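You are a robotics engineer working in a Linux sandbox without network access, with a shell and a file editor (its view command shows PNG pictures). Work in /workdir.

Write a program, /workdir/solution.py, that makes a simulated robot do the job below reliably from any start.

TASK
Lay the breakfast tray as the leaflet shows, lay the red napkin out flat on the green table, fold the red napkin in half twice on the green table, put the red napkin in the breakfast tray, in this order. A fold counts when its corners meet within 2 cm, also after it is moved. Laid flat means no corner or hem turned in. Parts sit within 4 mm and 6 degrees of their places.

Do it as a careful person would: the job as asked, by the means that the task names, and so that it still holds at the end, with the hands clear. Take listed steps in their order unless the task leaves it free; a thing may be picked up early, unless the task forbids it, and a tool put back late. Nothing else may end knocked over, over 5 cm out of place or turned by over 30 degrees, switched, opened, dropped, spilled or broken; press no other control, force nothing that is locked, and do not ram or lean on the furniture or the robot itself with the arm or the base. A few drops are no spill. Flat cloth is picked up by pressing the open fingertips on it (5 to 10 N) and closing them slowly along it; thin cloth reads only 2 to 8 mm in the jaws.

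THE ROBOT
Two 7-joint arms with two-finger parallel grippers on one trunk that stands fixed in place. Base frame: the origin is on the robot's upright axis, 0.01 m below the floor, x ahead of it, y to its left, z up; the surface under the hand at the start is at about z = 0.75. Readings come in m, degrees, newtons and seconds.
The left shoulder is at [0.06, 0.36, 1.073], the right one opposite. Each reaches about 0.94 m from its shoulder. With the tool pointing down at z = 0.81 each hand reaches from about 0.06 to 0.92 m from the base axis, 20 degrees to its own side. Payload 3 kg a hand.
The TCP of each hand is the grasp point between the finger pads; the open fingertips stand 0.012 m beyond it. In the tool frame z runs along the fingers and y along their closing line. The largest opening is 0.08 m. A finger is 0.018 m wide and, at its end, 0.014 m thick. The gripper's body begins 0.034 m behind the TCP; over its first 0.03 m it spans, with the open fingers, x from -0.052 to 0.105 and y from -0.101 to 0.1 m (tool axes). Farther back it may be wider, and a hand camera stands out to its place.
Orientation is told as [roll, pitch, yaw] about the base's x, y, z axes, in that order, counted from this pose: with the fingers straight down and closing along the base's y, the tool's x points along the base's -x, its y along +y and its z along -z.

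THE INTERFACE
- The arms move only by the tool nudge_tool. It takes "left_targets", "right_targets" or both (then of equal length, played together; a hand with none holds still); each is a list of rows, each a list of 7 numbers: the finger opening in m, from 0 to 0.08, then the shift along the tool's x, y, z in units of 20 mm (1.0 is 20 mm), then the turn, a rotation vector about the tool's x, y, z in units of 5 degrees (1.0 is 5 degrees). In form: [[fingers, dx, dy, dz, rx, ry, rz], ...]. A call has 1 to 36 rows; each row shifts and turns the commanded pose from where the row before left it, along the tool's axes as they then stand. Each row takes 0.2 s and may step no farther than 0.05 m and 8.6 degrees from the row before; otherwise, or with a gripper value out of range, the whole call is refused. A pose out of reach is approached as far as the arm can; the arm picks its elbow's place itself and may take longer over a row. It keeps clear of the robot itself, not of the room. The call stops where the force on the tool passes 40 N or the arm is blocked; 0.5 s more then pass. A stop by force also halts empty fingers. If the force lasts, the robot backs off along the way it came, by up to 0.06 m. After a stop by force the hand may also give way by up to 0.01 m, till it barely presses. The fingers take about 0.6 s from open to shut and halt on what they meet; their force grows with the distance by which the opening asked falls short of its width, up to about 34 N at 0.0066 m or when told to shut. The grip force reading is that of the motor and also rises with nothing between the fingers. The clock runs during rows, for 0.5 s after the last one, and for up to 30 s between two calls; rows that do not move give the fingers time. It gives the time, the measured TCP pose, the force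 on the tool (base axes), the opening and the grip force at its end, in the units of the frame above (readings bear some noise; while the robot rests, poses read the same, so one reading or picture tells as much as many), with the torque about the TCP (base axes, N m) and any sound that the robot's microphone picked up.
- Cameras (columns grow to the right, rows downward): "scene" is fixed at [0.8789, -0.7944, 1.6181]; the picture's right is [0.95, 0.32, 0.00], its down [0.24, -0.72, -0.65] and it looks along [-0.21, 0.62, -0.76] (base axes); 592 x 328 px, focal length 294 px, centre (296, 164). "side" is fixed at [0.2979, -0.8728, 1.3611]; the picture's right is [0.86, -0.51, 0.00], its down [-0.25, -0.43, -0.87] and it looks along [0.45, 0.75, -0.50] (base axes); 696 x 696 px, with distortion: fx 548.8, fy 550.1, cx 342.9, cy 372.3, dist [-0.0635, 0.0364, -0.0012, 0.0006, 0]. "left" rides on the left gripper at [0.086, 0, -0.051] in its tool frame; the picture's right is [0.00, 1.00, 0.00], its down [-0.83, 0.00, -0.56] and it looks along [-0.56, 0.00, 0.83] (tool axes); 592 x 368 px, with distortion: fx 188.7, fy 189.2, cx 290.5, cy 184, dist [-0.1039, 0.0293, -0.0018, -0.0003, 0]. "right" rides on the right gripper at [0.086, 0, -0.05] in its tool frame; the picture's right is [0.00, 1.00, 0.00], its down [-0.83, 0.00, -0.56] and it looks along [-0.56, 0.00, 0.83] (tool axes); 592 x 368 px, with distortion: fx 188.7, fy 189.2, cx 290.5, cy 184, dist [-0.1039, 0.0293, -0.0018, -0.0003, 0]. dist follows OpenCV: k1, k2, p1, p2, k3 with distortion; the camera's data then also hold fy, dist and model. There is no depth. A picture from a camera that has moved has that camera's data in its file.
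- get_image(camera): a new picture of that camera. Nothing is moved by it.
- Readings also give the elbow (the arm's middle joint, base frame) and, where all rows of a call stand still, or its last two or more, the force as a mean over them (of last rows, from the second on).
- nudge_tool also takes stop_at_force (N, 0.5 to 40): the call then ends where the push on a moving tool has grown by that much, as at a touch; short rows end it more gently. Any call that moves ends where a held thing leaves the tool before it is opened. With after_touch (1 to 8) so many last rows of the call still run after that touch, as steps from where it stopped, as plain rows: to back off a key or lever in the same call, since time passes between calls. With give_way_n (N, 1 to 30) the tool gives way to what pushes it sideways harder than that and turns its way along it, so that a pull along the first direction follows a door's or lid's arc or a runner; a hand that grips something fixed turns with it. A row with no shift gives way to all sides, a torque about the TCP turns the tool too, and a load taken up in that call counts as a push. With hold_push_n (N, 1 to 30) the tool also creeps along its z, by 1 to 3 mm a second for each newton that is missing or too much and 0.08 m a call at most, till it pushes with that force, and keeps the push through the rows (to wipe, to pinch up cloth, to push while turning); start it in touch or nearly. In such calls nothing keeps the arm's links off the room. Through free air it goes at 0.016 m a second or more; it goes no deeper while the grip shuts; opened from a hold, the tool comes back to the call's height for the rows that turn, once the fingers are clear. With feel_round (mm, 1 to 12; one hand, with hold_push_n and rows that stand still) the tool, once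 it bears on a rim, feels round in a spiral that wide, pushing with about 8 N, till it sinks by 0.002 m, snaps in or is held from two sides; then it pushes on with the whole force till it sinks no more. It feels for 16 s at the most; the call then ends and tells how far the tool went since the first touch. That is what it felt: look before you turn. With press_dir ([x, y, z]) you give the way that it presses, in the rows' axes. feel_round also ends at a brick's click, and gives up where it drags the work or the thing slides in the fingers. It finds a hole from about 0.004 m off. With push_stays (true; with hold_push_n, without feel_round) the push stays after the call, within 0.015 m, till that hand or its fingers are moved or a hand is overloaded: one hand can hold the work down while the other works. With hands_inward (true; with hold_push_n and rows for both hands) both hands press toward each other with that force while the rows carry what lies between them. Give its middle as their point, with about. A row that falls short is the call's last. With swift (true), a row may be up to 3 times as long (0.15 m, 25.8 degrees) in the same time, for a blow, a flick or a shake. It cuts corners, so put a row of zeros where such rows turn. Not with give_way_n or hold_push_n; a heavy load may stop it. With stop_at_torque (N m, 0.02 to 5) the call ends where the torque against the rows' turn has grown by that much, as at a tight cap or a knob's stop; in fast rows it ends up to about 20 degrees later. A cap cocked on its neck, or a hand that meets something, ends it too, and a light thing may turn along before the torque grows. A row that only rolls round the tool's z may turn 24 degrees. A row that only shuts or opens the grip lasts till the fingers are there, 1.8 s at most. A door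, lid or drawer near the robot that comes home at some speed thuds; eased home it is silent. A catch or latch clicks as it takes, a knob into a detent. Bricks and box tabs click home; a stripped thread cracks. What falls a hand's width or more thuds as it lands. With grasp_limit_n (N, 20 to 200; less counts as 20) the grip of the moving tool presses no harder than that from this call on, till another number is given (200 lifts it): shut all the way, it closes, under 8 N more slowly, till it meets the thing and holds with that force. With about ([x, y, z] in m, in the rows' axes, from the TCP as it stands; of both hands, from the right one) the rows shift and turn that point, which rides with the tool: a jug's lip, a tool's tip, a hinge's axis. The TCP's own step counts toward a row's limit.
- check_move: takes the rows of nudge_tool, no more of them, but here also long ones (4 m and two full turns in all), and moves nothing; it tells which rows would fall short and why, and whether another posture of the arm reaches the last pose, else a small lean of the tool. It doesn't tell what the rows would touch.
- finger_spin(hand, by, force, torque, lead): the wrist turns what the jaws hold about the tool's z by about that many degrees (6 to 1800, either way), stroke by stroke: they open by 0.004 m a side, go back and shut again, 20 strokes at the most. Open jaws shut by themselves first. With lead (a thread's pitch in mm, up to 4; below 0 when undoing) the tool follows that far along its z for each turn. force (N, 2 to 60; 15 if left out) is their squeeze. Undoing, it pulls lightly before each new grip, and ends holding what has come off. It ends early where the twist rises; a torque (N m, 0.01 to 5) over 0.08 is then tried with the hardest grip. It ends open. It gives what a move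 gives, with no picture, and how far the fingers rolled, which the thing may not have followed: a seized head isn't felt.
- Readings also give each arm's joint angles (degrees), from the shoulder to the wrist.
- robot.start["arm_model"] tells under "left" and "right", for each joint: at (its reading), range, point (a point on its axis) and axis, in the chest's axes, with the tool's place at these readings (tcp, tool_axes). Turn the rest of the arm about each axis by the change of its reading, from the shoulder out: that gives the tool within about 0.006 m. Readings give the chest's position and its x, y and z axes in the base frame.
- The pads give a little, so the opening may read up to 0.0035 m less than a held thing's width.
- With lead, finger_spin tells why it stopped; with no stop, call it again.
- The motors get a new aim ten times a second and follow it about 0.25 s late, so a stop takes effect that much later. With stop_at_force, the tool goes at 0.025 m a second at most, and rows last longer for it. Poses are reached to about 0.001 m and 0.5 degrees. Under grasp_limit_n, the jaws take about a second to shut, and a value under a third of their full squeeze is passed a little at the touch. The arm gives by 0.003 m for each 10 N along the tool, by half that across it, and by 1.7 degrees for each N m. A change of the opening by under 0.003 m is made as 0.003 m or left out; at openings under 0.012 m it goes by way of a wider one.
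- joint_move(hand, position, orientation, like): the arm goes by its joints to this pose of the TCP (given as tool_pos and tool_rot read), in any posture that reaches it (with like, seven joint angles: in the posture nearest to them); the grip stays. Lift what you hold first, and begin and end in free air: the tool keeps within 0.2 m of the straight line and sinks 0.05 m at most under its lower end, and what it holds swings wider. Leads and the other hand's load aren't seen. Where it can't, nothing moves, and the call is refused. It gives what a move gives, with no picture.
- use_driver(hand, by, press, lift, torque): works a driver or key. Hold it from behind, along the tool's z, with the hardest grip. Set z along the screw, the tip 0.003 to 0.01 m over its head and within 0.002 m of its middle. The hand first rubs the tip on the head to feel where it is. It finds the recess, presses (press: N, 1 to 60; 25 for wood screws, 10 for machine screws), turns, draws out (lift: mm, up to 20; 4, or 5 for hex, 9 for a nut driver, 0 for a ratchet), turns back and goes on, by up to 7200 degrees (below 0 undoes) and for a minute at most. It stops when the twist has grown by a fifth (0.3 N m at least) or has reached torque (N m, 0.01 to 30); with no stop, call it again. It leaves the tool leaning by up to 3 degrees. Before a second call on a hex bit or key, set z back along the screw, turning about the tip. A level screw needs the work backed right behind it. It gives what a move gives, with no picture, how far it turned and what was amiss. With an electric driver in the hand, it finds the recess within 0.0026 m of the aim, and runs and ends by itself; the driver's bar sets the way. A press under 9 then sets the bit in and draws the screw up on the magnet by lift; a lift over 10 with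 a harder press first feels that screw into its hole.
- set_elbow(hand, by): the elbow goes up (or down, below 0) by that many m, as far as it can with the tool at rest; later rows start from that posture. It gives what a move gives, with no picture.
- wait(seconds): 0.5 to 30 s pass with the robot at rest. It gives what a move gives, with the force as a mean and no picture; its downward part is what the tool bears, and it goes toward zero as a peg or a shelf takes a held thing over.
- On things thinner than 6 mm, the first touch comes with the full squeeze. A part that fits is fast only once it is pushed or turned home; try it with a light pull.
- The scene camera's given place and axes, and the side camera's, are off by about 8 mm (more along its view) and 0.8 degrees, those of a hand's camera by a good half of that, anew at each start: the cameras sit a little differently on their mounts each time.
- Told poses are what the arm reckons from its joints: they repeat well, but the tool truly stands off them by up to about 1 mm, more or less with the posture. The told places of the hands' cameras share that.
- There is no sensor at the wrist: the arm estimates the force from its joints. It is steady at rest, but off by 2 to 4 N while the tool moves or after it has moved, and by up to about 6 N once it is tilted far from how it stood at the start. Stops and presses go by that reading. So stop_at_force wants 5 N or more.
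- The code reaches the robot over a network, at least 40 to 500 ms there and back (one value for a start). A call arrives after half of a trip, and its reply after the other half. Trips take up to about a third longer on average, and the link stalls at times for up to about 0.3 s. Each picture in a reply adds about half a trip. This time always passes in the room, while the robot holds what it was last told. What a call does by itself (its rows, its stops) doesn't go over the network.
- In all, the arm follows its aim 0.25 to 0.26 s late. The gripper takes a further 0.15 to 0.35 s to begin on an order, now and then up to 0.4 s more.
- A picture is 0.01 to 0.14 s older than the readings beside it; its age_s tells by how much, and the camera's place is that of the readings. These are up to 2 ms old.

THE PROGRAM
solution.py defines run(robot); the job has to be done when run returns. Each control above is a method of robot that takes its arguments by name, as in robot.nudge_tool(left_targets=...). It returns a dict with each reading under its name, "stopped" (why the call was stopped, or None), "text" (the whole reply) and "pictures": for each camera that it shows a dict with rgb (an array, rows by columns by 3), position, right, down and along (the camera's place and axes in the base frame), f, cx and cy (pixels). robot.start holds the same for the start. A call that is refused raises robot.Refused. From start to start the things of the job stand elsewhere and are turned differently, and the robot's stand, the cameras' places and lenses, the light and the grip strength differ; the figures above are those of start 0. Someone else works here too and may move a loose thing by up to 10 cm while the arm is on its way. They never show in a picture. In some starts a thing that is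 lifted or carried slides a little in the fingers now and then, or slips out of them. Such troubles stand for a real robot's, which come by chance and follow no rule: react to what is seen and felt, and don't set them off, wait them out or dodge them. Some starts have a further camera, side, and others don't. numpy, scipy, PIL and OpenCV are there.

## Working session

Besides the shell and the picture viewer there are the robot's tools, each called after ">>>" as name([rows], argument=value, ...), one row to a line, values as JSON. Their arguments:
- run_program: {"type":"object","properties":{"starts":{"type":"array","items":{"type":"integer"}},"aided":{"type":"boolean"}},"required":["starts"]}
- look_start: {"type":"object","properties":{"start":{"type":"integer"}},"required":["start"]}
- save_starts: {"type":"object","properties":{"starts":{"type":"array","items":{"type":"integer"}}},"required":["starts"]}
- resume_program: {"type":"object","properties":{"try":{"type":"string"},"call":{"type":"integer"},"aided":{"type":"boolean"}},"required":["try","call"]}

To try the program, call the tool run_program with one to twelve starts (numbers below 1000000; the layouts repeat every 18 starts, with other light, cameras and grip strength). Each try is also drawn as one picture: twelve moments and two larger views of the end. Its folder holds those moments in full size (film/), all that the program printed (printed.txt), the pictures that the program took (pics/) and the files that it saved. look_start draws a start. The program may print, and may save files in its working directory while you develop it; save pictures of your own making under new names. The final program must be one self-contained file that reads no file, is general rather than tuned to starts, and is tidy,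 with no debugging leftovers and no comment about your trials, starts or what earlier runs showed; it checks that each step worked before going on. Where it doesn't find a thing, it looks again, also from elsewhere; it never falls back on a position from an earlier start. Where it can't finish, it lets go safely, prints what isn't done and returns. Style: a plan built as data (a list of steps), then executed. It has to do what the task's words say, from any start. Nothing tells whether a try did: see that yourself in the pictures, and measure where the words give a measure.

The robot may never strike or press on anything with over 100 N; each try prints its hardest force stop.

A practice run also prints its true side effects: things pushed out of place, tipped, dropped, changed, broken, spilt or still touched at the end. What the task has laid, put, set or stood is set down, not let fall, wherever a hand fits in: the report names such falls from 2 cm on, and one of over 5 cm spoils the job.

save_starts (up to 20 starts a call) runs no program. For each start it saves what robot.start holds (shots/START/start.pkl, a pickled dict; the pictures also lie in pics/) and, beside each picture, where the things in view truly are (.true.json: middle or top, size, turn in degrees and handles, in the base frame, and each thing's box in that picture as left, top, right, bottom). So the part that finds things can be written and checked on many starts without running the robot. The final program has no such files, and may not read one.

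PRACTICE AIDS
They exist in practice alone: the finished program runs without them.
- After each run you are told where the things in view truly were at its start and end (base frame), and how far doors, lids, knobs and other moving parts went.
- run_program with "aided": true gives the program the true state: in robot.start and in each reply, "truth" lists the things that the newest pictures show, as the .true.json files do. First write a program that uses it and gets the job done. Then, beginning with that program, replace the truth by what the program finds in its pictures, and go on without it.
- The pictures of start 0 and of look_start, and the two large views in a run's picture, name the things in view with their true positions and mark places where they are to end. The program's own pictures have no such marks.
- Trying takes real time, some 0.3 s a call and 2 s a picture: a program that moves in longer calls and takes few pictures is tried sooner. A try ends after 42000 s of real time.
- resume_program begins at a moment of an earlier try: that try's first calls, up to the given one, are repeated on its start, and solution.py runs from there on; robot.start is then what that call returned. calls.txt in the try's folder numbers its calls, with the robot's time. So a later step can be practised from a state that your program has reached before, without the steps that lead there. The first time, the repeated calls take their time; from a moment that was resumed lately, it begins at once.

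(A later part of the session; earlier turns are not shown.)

```bash
cd /workdir && ls && wc -l src/* dev/*.py && cat build.sh
```

```text
J.pkl
__pycache__
ba.pkl
ba.py
build.sh
cc.py
dev
ed.py
ex.sh
fv.py
lay.py
lg.sh
lib.py
mock.py
mont.py
nl.sh
pad.py
pad2.py
pics
runs
rv.py
shots
solution.py
src
src_old1
src_old2
src_old3
start0
t1.py
t2.py
t3.py
t4.py
t5.py
t6.py
t_list.py
tc.py
tops.py
tv1.py
tv2.py
tv3.py
tv4.py
tv5.py
vis.py
   130 src/10_base.py
   129 src/20_shapes.py
   179 src/30_view.py
   179 src/40_world.py
   158 src/50_arms.py
   145 src/60_bench.py
   295 src/70_parts.py
   132 src/80_cloth.py
   185 src/85_lift.py
   247 src/90_napkin.py
    57 src/95_plan.py
    60 dev/base0.py
    81 dev/cd.py
    62 dev/debug.py
    24 dev/e1.py
    19 dev/e2.py
    20 dev/e3.py
    19 dev/e4.py
     4 dev/e5.py
     6 dev/e6.py
   101 dev/e7.py
    73 dev/fx.py
    12 dev/r1.py
     6 dev/r2.py
    26 dev/r3.py
    36 dev/x.py
    21 dev/x_fold.py
  2406 total
#!/bin/sh
# build.sh [extra dev files]: concatenates src/*.py (+ dev files) into solution.py
cd /workdir && cat src/*.py "$@" > solution.py && cat src/*.py dev/debug.py > lib.py && python3 -m py_compile solution.py
```

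```bash
cd /workdir && cat dev/cd.py dev/r3.py dev/debug.py
```

```text
import os
def tp(b, x, y, z=0.0): return placed(b.table, [x, y, z])
def intab(b, p): return (placed(inverse(b.table), p) * 1e3).round().astype(int).tolist()
def own(): return np.array(Spy.me.truth['red napkin']['own_corners'])
def face(): o = own(); return '+' if np.cross(o[1] - o[0], o[2] - o[1])[2] > 0 else '-'
def nap(b):
    t = Spy.me.truth.get('red napkin')
    return t and (intab(b, t['own_corners']), t['lies_open'], round((t['top_z'] - b.top) * 1e3))
def gaps(b): return [round(b.arms.opening(h) * 1e3, 1) for h in HANDS]
def hands(b): return [(h[0], intab(b, b.arms.measured(h)[:3]), round(b.arms.opening(h) * 1e3, 1), b.arms.force(h).round().tolist()) for h in HANDS]
def snap(b, cam='scene'):
    b.robot.get_image(camera=cam); log('snap', nap(b), hands(b))
_sheet = Sheet.__init__
def _sheet2(self, b, views, *a):
    _sheet(self, b, views, *a)
    c = self.chart; im = c.rgb.astype(np.uint8).copy()
    def cell(p): return tuple(int(q) for q in np.round(c.cells(p))[::-1])
    for p in self.edge[::3]: cv2.circle(im, cell(p), 0, (255, 255, 0), -1)
    for q in self.corners: cv2.circle(im, cell(q.point), 5 + int(6 * q.squareness), (0, 255, 255), 1)
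    if 'red napkin' in Spy.me.truth:
        for p, col in zip(own(), [(255, 255, 255), (0, 0, 255), (0, 0, 0), (255, 0, 255)]): cv2.circle(im, cell(p), 3, col, -1)
    b.pic = (im, cell, Spy.me.n); save_top(b)
    q = self.quadrangle(0); log('sheet', (q.sides * 1e3).round().astype(int), round(q.stray * 1e3), nap(b))
def save_top(b):
    im = b.pic[0][:310, 30:][::-1, ::-1].copy()
    cv2.putText(im, f'{b.pic[2]}', (44, 34), 0, 0.6, (255, 255, 255), 1)
    cv2.imwrite(f'top_{b.pic[2]:04d}.png', im[..., ::-1])
Sheet.__init__ = _sheet2
def restored(robot, src):
    b = Bench(robot); D = pickle.load(open(f'/workdir/runs/{src}/data.pkl', 'rb'))
    for h in HANDS: b.arms.mount[h].error = D['mount'][h][1]
    b.table, b.table_half, b.tray = D['table'], D['half'], D['tray']
    return b
def rel():
    if 'red napkin' not in Spy.me.truth: return None
    o = own(); return (norm(o[:, None] - o) * 1e3).round().astype(int)[np.triu_indices(4, 1)].tolist()
def inlift(l):
    if 'red napkin' not in Spy.me.truth: return None
    return (placed(inverse(level_frame([*l.place[:2], l.bench.top], l.place[3])), own()) * 1e3).round().astype(int).tolist()
def shot(b, cam):
    im = np.array(b.robot.get_image(camera=cam)['pictures'][cam]['rgb'], np.uint8)
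    im = cv2.resize(im, (500, 500))[120:420, 100:460] if cam == 'side' else im[20:320, 110:470] if cam == 'scene' else cv2.resize(im[:340, 86:494], (360, 300))
    cv2.imwrite(f'shot_{Spy.me.n:04d}.png', im[..., ::-1])
def swivel(b):
    out = []
    for h in HANDS:
        s = b.arms.shoulder[h]; d = b.arms.measured(h)[:3] - s
        out.append(int(SIDE[h] * (np.array(b.arms.state[h + '_elbow']) - s) @ heading(bearing(d) + 90) * 100))
    return out
_take = Lift.take
def _take2(l):
    b = l.bench; n0 = len(b.last_pinches)
    try: _take(l)
    finally:
        for h, p in l.pinches.items():
            miss = any(q is p.pose for q in b.last_pinches[n0:])
            log('PINCH', h[0], 'gap', p.gap, 'MISS' if miss else round(b.arms.opening(h) * 1e3, 1), intab(b, p.pose[:3])[:2], 'yaw', round(p.pose[5]), 'lean', round(p.pose[4]), 'sw', swivel(b)[h == 'right'])
            if hasattr(b, 'pic'): cv2.line(b.pic[0], *[b.pic[1](p.pose[:3] + k * p.gap / 2 * heading(p.pose[5] + 90)) for k in (1, -1)], (0, 0, 0) if miss else (255, 255, 255), 2)
        if hasattr(b, 'pic'): save_top(b)
Lift.take = _take2
trace('stretch', lambda r, l: round(r, 3), owner=Lift)
trace('lay', lambda r, l, lane, *a: (intab(l.bench, lane[:3])[:2], round(lane[3]), gaps(l.bench), inlift(l)), owner=Lift)
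trace('let_go_of_hem', lambda r, l, *a: inlift(l), owner=Lift)
trace('push_over', lambda r, l: inlift(l), owner=Lift)
trace('is_possible', lambda r, l, *a: r, owner=Lift)
trace('packet_frame', lambda r, b, s: ('PACKET', rel()))
trace('free_hands')
def print(*a): log('PRINT', *a)
def retrace():
    PLAN[:] = [s._replace(action=globals().get(s.action.__name__, s.action)) for s in PLAN]
def closeup(b, h, pt, yaw, z=.05):
    b.arms.gap[h] = OPEN
    b.travel({h: pose(at_height(pt, b.top + z) + .02 * heading(yaw), yaw)}, .08); shot(b, h)
class TimeUp(Exception): pass
def time_limit(seconds):
    look = globals()['look_at_napkin']
    def limited(b):
        s = look(b)
        if Spy.me.t > seconds: raise TimeUp
        return s
    globals()['look_at_napkin'] = limited
import random
def inframe(f): return (placed(inverse(f), own()) * 1e3).round().astype(int).tolist()
def check_halves(b, l):
    log('F1', inlift(l), gaps(b))
    l.lead(behind(l.place, 0, .07), speed=.08); shot(b, 'left'); shot(b, 'right'); log('HALF', inlift(l), l.place.tolist())
    l.lead(behind(l.place, 0, .21)); log('HANG', inlift(l), gaps(b))
trace('look_closely', lambda r, l, s: ('F0', inlift(l)), owner=Lift)
def kshot(b):
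    k = own().mean(axis=0); c = np.array(Spy.me.truth['red napkin']['centre']); yaw = bearing(c - k)
    if abs(wrapped(yaw - 60)) > 100: yaw += 180
    b.arms.gap['right'] = OPEN; b.send('right', pose(at_height(k, b.top + .1) + .0 * heading(yaw), yaw)); shot(b, 'right'); log('KSHOT', rel())
_fold = fold_napkin
def fold_napkin(b, fold):
    if fold.width < NAPKIN:
        gap, push = random.SystemRandom().choice([(.06, 9), (.06, 5), (.08, 5), (.08, 9)]); fold = fold._replace(gap=gap, push=push)
    log('FOLD', 1 + (fold.width < NAPKIN), fold.gap, fold.push)
    try: _fold(b, fold)
    finally: log('FOLDED', rel())
    if fold.width < NAPKIN: kshot(b)
_put = put_napkin_in_tray
def put_napkin_in_tray(b):
    _put(b); kshot(b); log('CYCLE', rel()); raise Undone('again')
trace('slide_packet', lambda r, b, p, g: (inframe(g), rel()))
trace('draw_over_rim', lambda r, b, s, g: (inframe(g), rel()))
time_limit(1900); retrace()
run = spied(run)

# ======== development only ========
import pickle, time, traceback
np.set_printoptions(precision=4, suppress=True, linewidth=200)
TRUE = dict(zip(PARTS, ['blue juice glass', 'white egg cup', 'small honey jar', 'salt shaker', 'white egg']))
JOINTS = []
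class Spy:
    me = None
    def __init__(s, robot):
        s.r = robot; s.start = robot.start; s.Refused = robot.Refused; s.n = 0; s.t = 0; s.truth = {}; Spy.me = s; s.last = None; s.pics = {}; s.f = open('log.txt', 'w'); s.t0 = time.time()
    def __getattr__(s, name):
        def call(**kw):
            r = getattr(s.r, name)(**kw); s.n += 1
            if 'time_s' in r: s.t = r['time_s']; s.last = r; JOINTS.append((s.n, {k: r[k] for k in r if k.endswith(('angles', 'elbow', 'tool_pos', 'tool_rot', '_force', 'gap'))}))
            for t in r.get('truth') or []: s.truth[t['name'] + ('_top' if 'top' in t else '')] = t
            ex = [l for l in r['text'].split('\n') if not l.startswith(('left_', 'right_', 'chest', 'time_s', 'left joints', 'right joints', 'taken', 'stops so far', 'hardest press')) and 'as much as was asked' not in l]
            if ex and name != 'check_move': log('  !', name, str(ex)[:260])
            if name == 'get_image':
                c = kw['camera']; s.pics[s.n] = dict({k: v for k, v in r['pictures'][c].items() if k != 'rgb'}, cam=c, truth=dict(s.truth), read={k: v for k, v in (s.last or {}).items() if k not in ('text', 'truth', 'pictures')})
            return r
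        return call
def log(*a):
    __import__('builtins').print(f'[{Spy.me.n} {Spy.me.t:.0f}s]', *a, file=Spy.me.f, flush=True)
def true_frame(part):
    t = Spy.me.truth.get(TRUE[part])
    return None if t is None else level_frame(t['centre'], t['yaw'] - 90, t['tilt'])
def fr(f): return None if f is None else f'{(f[:3, 3] * 1e3).round(1)} tilt {angle_between(f[:3, 2], UP):.1f}@{bearing(f[:, 2]):.0f}'
def trace(name, after=None, before=None, owner=None):
    fn = getattr(owner, name) if owner else globals()[name]
    def w(*a, **k):
        if before: log(name, '>', before(*a, **k))
        try: r = fn(*a, **k)
        except Setback as e:
            if not getattr(e, 'seen', 0): log('SETBACK in', name, e); e.seen = 1
            raise
        if after: log(name, after(r, *a, **k))
        return r
    setattr(owner, name, w) if owner else globals().__setitem__(name, w)
def true_held(b, hand, part):
    t = true_frame(part)
    return None if t is None else inverse(tool_frame(b.arms.measured(hand))) @ t
trace('locate', lambda r, b, p: (p.name, [q.name[:5] for q in b.parts], fr(b.parts[p]), fr(true_frame(p))))
trace('plan_transfer', lambda r, b, p, g: (r.hand, round(float(r.cost), 1), r.take.round(3).tolist(), r.give.round(3).tolist(), 'direct' if r.goal is g else 'relay'))
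trace('pick_up', lambda r, b, h, p, t: (fr(r), fr(true_held(b, h, p)), b.arms.opening(h)))
trace('check_hold', lambda r, b, h, p, held, v: ('same' if r is held else 'SLID ' + fr(r), fr(true_held(b, h, p)), b.arms.opening(h)))
trace('touch', lambda r, a, h, g, *x: (r, ((a.measured(h) - g)[:3] * 1e3).round(1).tolist(), a.force(h).tolist()), owner=Arms)
trace('seen_in_seat', lambda r, b, p, pl, h: ('goal', fr(seat(b, p, pl)), 'seen', fr(r), 'true', fr(true_frame(p))))
trace('lay_part')
BENCH = []
_init = Bench.__init__
def _keep(self, robot): _init(self, robot); BENCH.append(self)
Bench.__init__ = _keep
def spied(fn):
    def run(robot):
        spy = Spy(robot)
        try: fn(spy)
        except Exception as e: type(e).__name__ == 'TimeUp' or log(traceback.format_exc()) or __import__('builtins').print(traceback.format_exc()[-200:])
        finally:
            b = BENCH[-1]
            log('END real', round(time.time() - spy.t0))
            pickle.dump(dict(joints=JOINTS, pics=spy.pics, mount={h: (m.told, m.error) for h, m in b.arms.mount.items()}, table=b.table, half=b.table_half, tray=b.tray), open('data.pkl', 'wb'))
    return run
```

```bash
cd /workdir && cat src/10_base.py src/50_arms.py src/60_bench.py
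```

```text
"""Lay the breakfast tray, then spread the napkin, fold it twice and put it in the tray.

The job is the list PLAN at the end of this file. Lengths are in metres and angles in degrees.
A tool pose is [x, y, z, roll, pitch, yaw] as the robot reads it; a frame is a 4 x 4 matrix.
"""
from collections import namedtuple
from contextlib import suppress
from copy import copy
from itertools import islice, product

import cv2
import numpy as np
from scipy import ndimage
from scipy.optimize import least_squares
from scipy.spatial.distance import cdist
from scipy.spatial.transform import Rotation

HANDS = ("left", "right")
UP = np.array([0.0, 0.0, 1.0])


class Setback(Exception):
    """An attempt did not work out; the step may be tried again."""


class Undone(Setback):
    """The napkin has to be laid out afresh."""


# ---------------------------------------------------------------- geometry

def norm(v):
    return np.linalg.norm(v, axis=-1)


def unit(v):
    return v / np.maximum(norm(v), 1e-12)[..., None]


def heading(angle):
    """The level unit vector that points that many degrees left of the base's x."""
    return np.array([np.cos(np.radians(angle)), np.sin(np.radians(angle)), 0.0])


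def bearing(v):
    return np.degrees(np.arctan2(v[1], v[0]))


def wrapped(angle, middle=0.0, period=360.0):
    return (angle - middle + period / 2) % period - period / 2 + middle


def angle_between(a, b):
    return np.degrees(np.arccos(np.clip(np.sum(unit(a) * unit(b), -1), -1, 1)))


def frame(rotation, origin):
    result = np.eye(4)
    result[:3, :3], result[:3, 3] = rotation, origin
    return result


def level_frame(origin, yaw=0.0, tilt=0.0):
    """A frame whose z leans by tilt toward the heading yaw."""
    return frame(Rotation.from_euler("yz", [tilt, yaw], degrees=True).as_matrix(), origin)


def shifted(start, by):
    """The frame moved by by[:3] and turned about its own origin by the rotation vector by[3:]."""
    turn = cv2.Rodrigues(np.radians(np.asarray(by[3:6], float)))[0]
    return frame(turn @ start[:3, :3], start[:3, 3] + by[:3])


def inverse(f):
    return frame(f[:3, :3].T, -f[:3, :3].T @ f[:3, 3])


def placed(f, points):
    return np.asarray(points, float) @ f[:3, :3].T + f[:3, 3]


def pose(position, yaw=0.0, lean=0.0, roll=0.0):
    """A tool pose. A positive lean tips the hand about its closing line, camera side up."""
    return np.array([*position, roll, lean, yaw], float)


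def raised(p, by):
    result = np.array(p, float)
    result[2] += by
    return result


def at_height(p, z):
    return raised(p, z - p[2])


POINTING_DOWN = np.diag([-1.0, 1.0, -1.0])


def tool_frame(p):
    return frame(Rotation.from_euler("xyz", p[3:], degrees=True).as_matrix() @ POINTING_DOWN, p[:3])


def tool_pose(f):
    return np.r_[f[:3, 3], Rotation.from_matrix(f[:3, :3] @ POINTING_DOWN).as_euler("xyz", degrees=True)]


def tipped(p, toward, angle):
    """The tool pose with its fingers swung by this angle from straight down toward a level direction."""
    return tool_pose(shifted(tool_frame(p), np.r_[0, 0, 0, angle * unit(np.cross(toward, UP))]))


def carried(p, motion):
    """The tool pose after a level motion, given as a frame."""
    return np.r_[placed(motion, p[:3]), p[3:5], p[5] + bearing(motion[:, 0])]


def box(xs, ys, zs, spacing=1.0):
    """A lattice of points that fills the box with these ranges."""
    axes = [np.linspace(a, b, int(abs(b - a) / spacing) + 2) for a, b in (xs, ys, zs)]
    return np.array(list(product(*axes)))


def circle(radius, z, count):
    """Points and counter-clockwise tangents of a level circle round the z axis."""
    a = np.linspace(0, 2 * np.pi, count, endpoint=False)
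    return (np.c_[radius * np.cos(a), radius * np.sin(a), np.full(count, z)],
            np.c_[-np.sin(a), np.cos(a), np.zeros(count)])


# ---------------------------------------------------------------- moving the arms

ROW_TIME, MAX_ROWS = 0.2, 36
SIDE = {"left": 1.0, "right": -1.0}
MIDDLE_YAW = {"left": -60.0, "right": 60.0}
WRIST_BEHIND_TCP, WRIST_OFFSET, WRIST_REACH = 0.207, 0.088, (0.235, 0.705)
# A posture is the range in which the elbow stands outward of the line to the hand, and joint angles like it.
ELBOW_UP, ELBOW_OUT = ((-0.03, 0.06), [5, 10, 5, 105, 0, 70]), ((0.08, 0.25), [-55, 35, 85, 105, -35, 80])
GENTLE, FIRM = 21, 200


def other(hand):
    return HANDS[1 - HANDS.index(hand)]


class Arms:
    """Moves the tools through poses given in the base frame, and takes the hands' pictures."""

    def __init__(self, robot):
        self.robot = robot
        self.state = robot.wait(seconds=0.5)
        self.aim = {hand: self.measured(hand) for hand in HANDS}
        self.gap = {hand: self.opening(hand) for hand in HANDS}
        self.mount = {}
        for hand in HANDS:
            picture = robot.get_image(camera=hand)["pictures"][hand]
            self.mount[hand] = Mount(inverse(tool_frame(self.aim[hand])) @ camera_frame(picture))
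        chest = frame(np.array(self.state["chest axes"]).T, self.state["chest position"])
        self.shoulder = {"left": placed(chest, [0.06, 0.36, 0]), "right": placed(chest, [0.06, -0.36, 0])}

    def measured(self, hand):
        return self.unwound(hand, np.r_[self.state[hand + "_tool_pos"], self.state[hand + "_tool_rot"]])

    def opening(self, hand):
        return float(np.clip(self.state[hand + "_finger_gap"], 0, OPEN))

    def is_gripping(self, hand):
        """Whether the fingers, told to shut, stay apart on something solid."""
        self.rest(1.5)
        return self.gap[hand] == 0 and self.opening(hand) > 0.015

    def force(self, hand):
        return np.array(self.state[hand + "_force"], float)

    @staticmethod
    def unwound(hand, p):
        """The pose with its yaw counted the way round that this wrist can turn."""
        return np.r_[p[:5], wrapped(p[5], MIDDLE_YAW[hand])]

    def ease(self, hand, p):
        """About how far the pose lies within the arm's range; below zero it is out of reach."""
        tool = tool_frame(p)
        pointing = tool[:3, 2]
        flange = tool[:3, 3] - WRIST_BEHIND_TCP * pointing - self.shoulder[hand]
        outward = unit(flange - (flange @ pointing) * pointing)
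        stretch = norm(flange - WRIST_OFFSET * outward)
        twist = np.degrees(np.arctan2(tool[:3, 1] @ outward, -tool[:3, 0] @ outward))
        twist = abs(wrapped(twist + 45 * np.sign(MIDDLE_YAW[hand])))
        forearm = np.degrees(np.arccos(np.clip((stretch ** 2 + 0.0476) / (0.786 * stretch), -1, 1)))
        bend = angle_between(flange - WRIST_OFFSET * outward, pointing) - forearm - 12
        return min(stretch - WRIST_REACH[0], WRIST_REACH[1] - stretch, (145 - twist) / 500, (bend + 22) / 500)

    def gap_between(self, poses):
        """About how far the hands, the wrists and the forearms stay apart in these poses."""
        limbs = []
        for hand, p in poses.items():
            flange = placed(tool_frame(p), [0, 0, -WRIST_BEHIND_TCP])
            arm = level_frame(at_height(flange, 0), bearing(flange - self.shoulder[hand]))
            limbs.append(placed(arm, np.vstack([[0, 0, 0], box((-0.36, -WRIST_OFFSET), (-0.07, 0), (0, 0), 0.05)])))
        hands = [placed(tool_frame(p), HAND_BODY) for p in poses.values()]
        return min(cdist(*hands).min(), cdist(*limbs).min() - 0.11)

    def set_elbows(self, posture):
        """Undo the drift of the elbows, so that the forearms keep apart; the tools end where they are."""
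        (least, most), joints = posture
        for hand, p in self.aim.items():
            outward = SIDE[hand] * heading(bearing(p[:3] - self.shoulder[hand]) + 90)
            if not least < (self.state[hand + "_elbow"] - self.shoulder[hand]) @ outward < most:
                with suppress(self.robot.Refused):
                    self.state = self.robot.joint_move(hand=hand, position=p[:3].tolist(), orientation=p[3:].tolist(),
                                                       like=joints + [self.state[hand + "_joint angles"][6]])
                    self.aim[hand] = self.measured(hand)

    def steps(self, paths, speed):
        """For each hand, its aim and then one pose a row along its path; the hands keep time."""
        stops = {hand: [self.aim[hand]] + [self.unwound(hand, p) for p in path] for hand, path in paths.items()}
        legs = np.array([np.diff(way, axis=0) for way in stops.values()])
        rows = np.maximum(norm(legs[..., :3]) / (speed * ROW_TIME), abs(legs[..., 3:]).sum(-1) / 8.4)
        counts = np.maximum(np.ceil(rows.max(axis=0) - 1e-6), 1).astype(int)
        return {hand: np.vstack([way[0]] + [np.linspace(a, b, n + 1)[1:] for a, b, n in zip(way, way[1:], counts)])
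                for hand, way in stops.items()}

    def rows(self, hand, poses):
        frames = [tool_frame(p) for p in poses]
        changes = [inverse(a) @ b for a, b in zip(frames, frames[1:])]
        return [np.r_[self.gap[hand], change[:3, 3] / 0.02,
                      Rotation.from_matrix(change[:3, :3]).as_rotvec(degrees=True) / 5].tolist()
                for change in changes]

    def can_follow(self, paths):
        targets = {}
        for hand, poses in self.steps(paths, 0.24).items():
            some = np.unique(np.linspace(0, len(poses) - 1, MAX_ROWS).round().astype(int))
            targets[hand + "_targets"] = self.rows(hand, poses[some])
        return "would fall short" not in self.robot.check_move(**targets)["text"]

    def follow(self, paths, speed, **options):
        """Play the paths; gives why the robot stopped on the way, or None."""
        steps = self.steps(paths, speed)
        for first in range(0, len(next(iter(steps.values()))) - 1, MAX_ROWS):
            chunk = {hand: poses[first:first + MAX_ROWS + 1] for hand, poses in steps.items()}
            self.state = self.robot.nudge_tool(
                **{hand + "_targets": self.rows(hand, poses) for hand, poses in chunk.items()}, **options)
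            arrived = [self.take_aim(hand, poses) for hand, poses in chunk.items()]
            if self.state["stopped"] or not all(arrived):
                return self.state["stopped"] or "the arm fell short"
        return None

    def take_aim(self, hand, poses):
        """Keep track of the commanded pose after a call; tells whether the tool got to the last pose."""
        now = self.measured(hand)
        miss = now - poses[-1]
        close = norm(miss[:3]) < 0.003 and norm(miss[3:]) < 1.5 and not self.state["stopped"]
        self.aim[hand] = poses[-1] + (0.15 if close else 1.0) * miss
        return norm(miss[:3]) < 0.012 and norm(miss[3:]) < 5

    def move(self, paths, speed=0.24, **options):
        stopped = self.follow(paths, speed, **options)
        if stopped:
            raise Setback(stopped)

    def go(self, hand, *poses, speed=0.24):
        self.move({hand: poses}, speed)

    def touch(self, hand, goal, force=6, speed=0.012):
        """Move toward the goal till the tool meets something; tells whether it did."""
        return self.follow({hand: [goal]}, speed, stop_at_force=force) is not None

    def jaws(self, gaps, rows=1, pause=0, slides=None, **options):
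        """After a pause of rows, bring the fingers of these hands to these openings over so many rows,
        while the hands slide that far along their closing lines."""
        targets = {}
        for hand, gap in gaps.items():
            table = np.zeros((pause + rows, 7))
            table[:, 0] = np.r_[[self.gap[hand]] * pause, np.linspace(self.opening(hand), gap, rows + 1)[1:]]
            table[pause:, 2] = slides[hand] / rows / 0.02 if slides else 0
            targets[hand + "_targets"] = table.tolist()
        self.state = self.robot.nudge_tool(**targets, **options)
        self.gap.update(gaps)
        self.aim.update({hand: self.measured(hand) for hand in slides or ()})

    def rest(self, seconds):
        self.state = self.robot.wait(seconds=seconds)

    def look(self, hand):
        return View(self.robot.get_image(camera=hand)["pictures"][hand], self.mount[hand], self.opening(hand))


# ---------------------------------------------------------------- the workplace

TALL, LOW, HEAP = 0.28, 0.02, 0.07
OVER_THINGS = 0.13
STANDPOINTS = [[(0.0, 0.0, 0.34), (0.09, 0.08, 0.34)],
               [(-0.06, -0.08, 0.3), (0.12, 0.0, 0.24)],
               [(-0.05, 0.14, 0.24), (0.12, 0.15, 0.24), (0.0, -0.12, 0.34)]]


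class Bench:
    """The arms, and what is known of the table and of the things on it."""

    def __init__(self, robot):
        self.robot, self.arms = robot, Arms(robot)
        self.table = self.table_half = self.tray = self.chart = self.heights = None
        self.views, self.parts, self.laid = [], {}, set()
        self.napkin, self.creases, self.last_pinches = None, np.zeros(2), []

    @property
    def top(self):
        return self.table[2, 3]

    def get_bearings(self):
        """Find the table and the tray, and calibrate the hands' cameras."""
        arms = self.arms
        if min(arms.gap.values()) < OPEN:
            arms.jaws(dict.fromkeys(HANDS, OPEN))
        first = [arms.look(hand) for hand in HANDS]
        scene = View(self.robot.get_image(camera="scene")["pictures"]["scene"])
        self.table, self.table_half = find_table(first + [scene], 0.75)
        views = self.look_from_above()
        for pair in zip(first, views):
            calibrate_on_pads(pair)
        self.table, self.table_half = find_table(views, self.top)
        tray = find_tray(views, Chart(views, self.table, self.table_half - 0.02, 0.003))
        views += self.look_at_tray(tray)
        self.tray = calibrate_on_tray(views, tray)
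        if support(views[2:], tray_outline, self.tray)[0] < 0.3:
            raise Setback("the tray could not be measured")
        self.table, self.table_half = find_table(views[:2], self.tray[2, 3])
        self.map_table(views[:2])

    def look_from_above(self, ahead=0.0, aside=0.0, height=0.34):
        x, y = min(self.table[0, 3] - 0.08, 0.56) + ahead, self.table[1, 3] + 0.02 + aside
        self.travel({hand: pose([x - (hand == "right") * max(ahead, 0), y + 0.24 * SIDE[hand], self.top + height],
                                0, 20) for hand in HANDS})
        return [self.arms.look(hand) for hand in HANDS]

    def look_at_tray(self, tray):
        views = []
        for point, yaw, lean in (([0.05, 0, 0.15], 0, 15), ([0.06, 0.05, 0.13], 60, 0)):
            self.arms.go("right", pose(placed(tray, point), bearing(tray[:, 0]) + yaw, lean))
            views.append(self.arms.look("right"))
        return views

    def survey(self, standpoints):
        """Look over the whole table, measure the tray and chart what stands where."""
        views = [view for standpoint in standpoints for view in self.look_from_above(*standpoint)]
        if support(views, tray_border, self.tray)[0] < 0.4:
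            tray = find_tray(views, Chart(views, self.table, self.table_half - 0.02, 0.003))
            tray[2, 3] = self.top
            self.note_tray(tray)
        close = self.look_at_tray(self.tray)
        for view, part in product(close, self.laid):
            view.ignore(placed(self.parts[part], part.skin))
        _, tray = best_shift(close, tray_outline, self.tray, square_of_shifts(0.006, 0.001))
        self.note_tray(refined(close, tray_outline, tray, [0.003, 0.003, 0, 0, 0, 1], (4, 2)))
        self.map_table(views)

    def note_tray(self, tray):
        for part in self.laid:
            self.parts[part] = tray @ inverse(self.tray) @ self.parts[part]
        self.tray = tray

    def map_table(self, views):
        """Chart the table: how high the tray, the leaflet and other things stand on it."""
        self.views = views
        self.chart = chart = Chart(views, self.table, self.table_half - 0.012, 0.003)
        in_tray = placed(inverse(self.tray), chart.points)[..., :2]
        self.on_tray = (abs(in_tray) < TRAY_HALF + 0.004).all(-1)
        hollow = (abs(in_tray - TRAY_BED[:2]) < TRAY_BED_HALF).all(-1)
        hollow |= np.any([norm(in_tray - well[:2]) < 0.004 for well in WELLS], axis=0)
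        self.ground = np.select([hollow, self.on_tray], [TRAY_FLOOR, TRAY_TOP])
        others = ndimage.binary_fill_holes(~chart.bare & ~chart.cloth & ~self.on_tray) & ~chart.cloth
        self.tall = others & (chart.distance_to(chart.opened(others, 0.05)) < 0.025)
        leaning = np.minimum(LOW + 3.2 * chart.cell * np.cumsum(self.tall, axis=0), TALL)
        low = chart.opened(others & chart.covered & (chart.distance_to(chart.cloth) > 0.01), 0.006)
        self.fixed = np.select([self.tall, low], [leaning, LOW], self.ground)
        self.note_heights()

    def note_heights(self, without=None):
        """Make the maps of what a hand must stay above: with a narrow and with a wide berth."""
        heights = self.fixed.astype(np.float32)
        for part, where in sorted(self.parts.items(), key=lambda item: item[0] is not without):
            skin = placed(where, part.skin)
            apart = norm((self.chart.points - where[:3, 3])[..., :2]) - norm((skin - where[:3, 3])[:, :2]).max()
            if part is not without:
                heights[apart < 0] = skin[:, 2].max() - self.top
            elif skin[:, 2].min() < self.top + 0.003:
                heights[(apart < 0.03) & ~self.tall & ~self.on_tray] = 0
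        self.heights = [cv2.dilate(heights, cv2.getStructuringElement(cv2.MORPH_ELLIPSE, (n, n))) for n in (3, 7, 13)]

    def clearance(self, points, berth=0):
        return (points[..., 2] - self.top - self.chart.read(self.heights[berth], points)).min()

    def room(self, hand, p):
        """By how much the pose is within reach and the hand's body clear of things."""
        return min(self.arms.ease(hand, p), self.clearance(placed(tool_frame(p), HAND_BODY), 1) - 0.008)

    def reaching(self, hand, point, yaw):
        """The pose at this point with the fingers down, or leaning no more than it takes to have room there."""
        upright, outward = pose(point, yaw), point - self.arms.shoulder[hand]
        if self.room(hand, upright) > 0.01:
            return upright
        poses = [pose(point, yaw, lean) for lean in sorted(range(-18, 25, 3), key=abs)]
        if point[2] > self.top + 0.09 and norm(outward[:2]) > 0.5:
            poses += [tipped(upright, outward, tilt) for tilt in range(3, 61, 3)]
        return max(poses, key=lambda p: min(self.room(hand, p), 0.01))

    def route(self, hand, goal, height):
        """Up, across and down to the goal, in a bow toward the robot if something tall is in the way."""
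        start, goal = self.arms.aim[hand], self.arms.unwound(hand, goal)
        up, over = (at_height(p, max(p[2], self.top + height)) for p in (start, goal))
        for bow in (0.0, 0.06, 0.12, 0.2):
            back = np.r_[-bow * self.table[:3, 0], 0, 0, 0]
            way = [up, 0.8 * up + 0.2 * over + back, 0.2 * up + 0.8 * over + back, over]
            passed = np.vstack([np.linspace(a, b, 8)[1:] for a, b in zip(way, way[1:])])[2:-3]
            if self.heights is None or min(self.clearance(placed(tool_frame(p), HAND_BODY), 1) for p in passed) > 0:
                break
        return way + [goal]

    def travel(self, goals, height=OVER_THINGS, speed=0.24):
        self.arms.move({hand: self.route(hand, goal, height) for hand, goal in goals.items()}, speed)

    def parked(self, hand):
        return pose([0.36, 0.54 * SIDE[hand], self.top + 0.34])

    def send(self, hand, goal, **options):
        """Bring one hand to the goal and the other one out of its way."""
        idle = other(hand)
        if norm(self.arms.aim[idle][:2] - goal[:2]) < 0.3:
            self.travel({idle: self.parked(idle)})
        self.travel({hand: goal, idle: self.parked(idle)}, **options)
```

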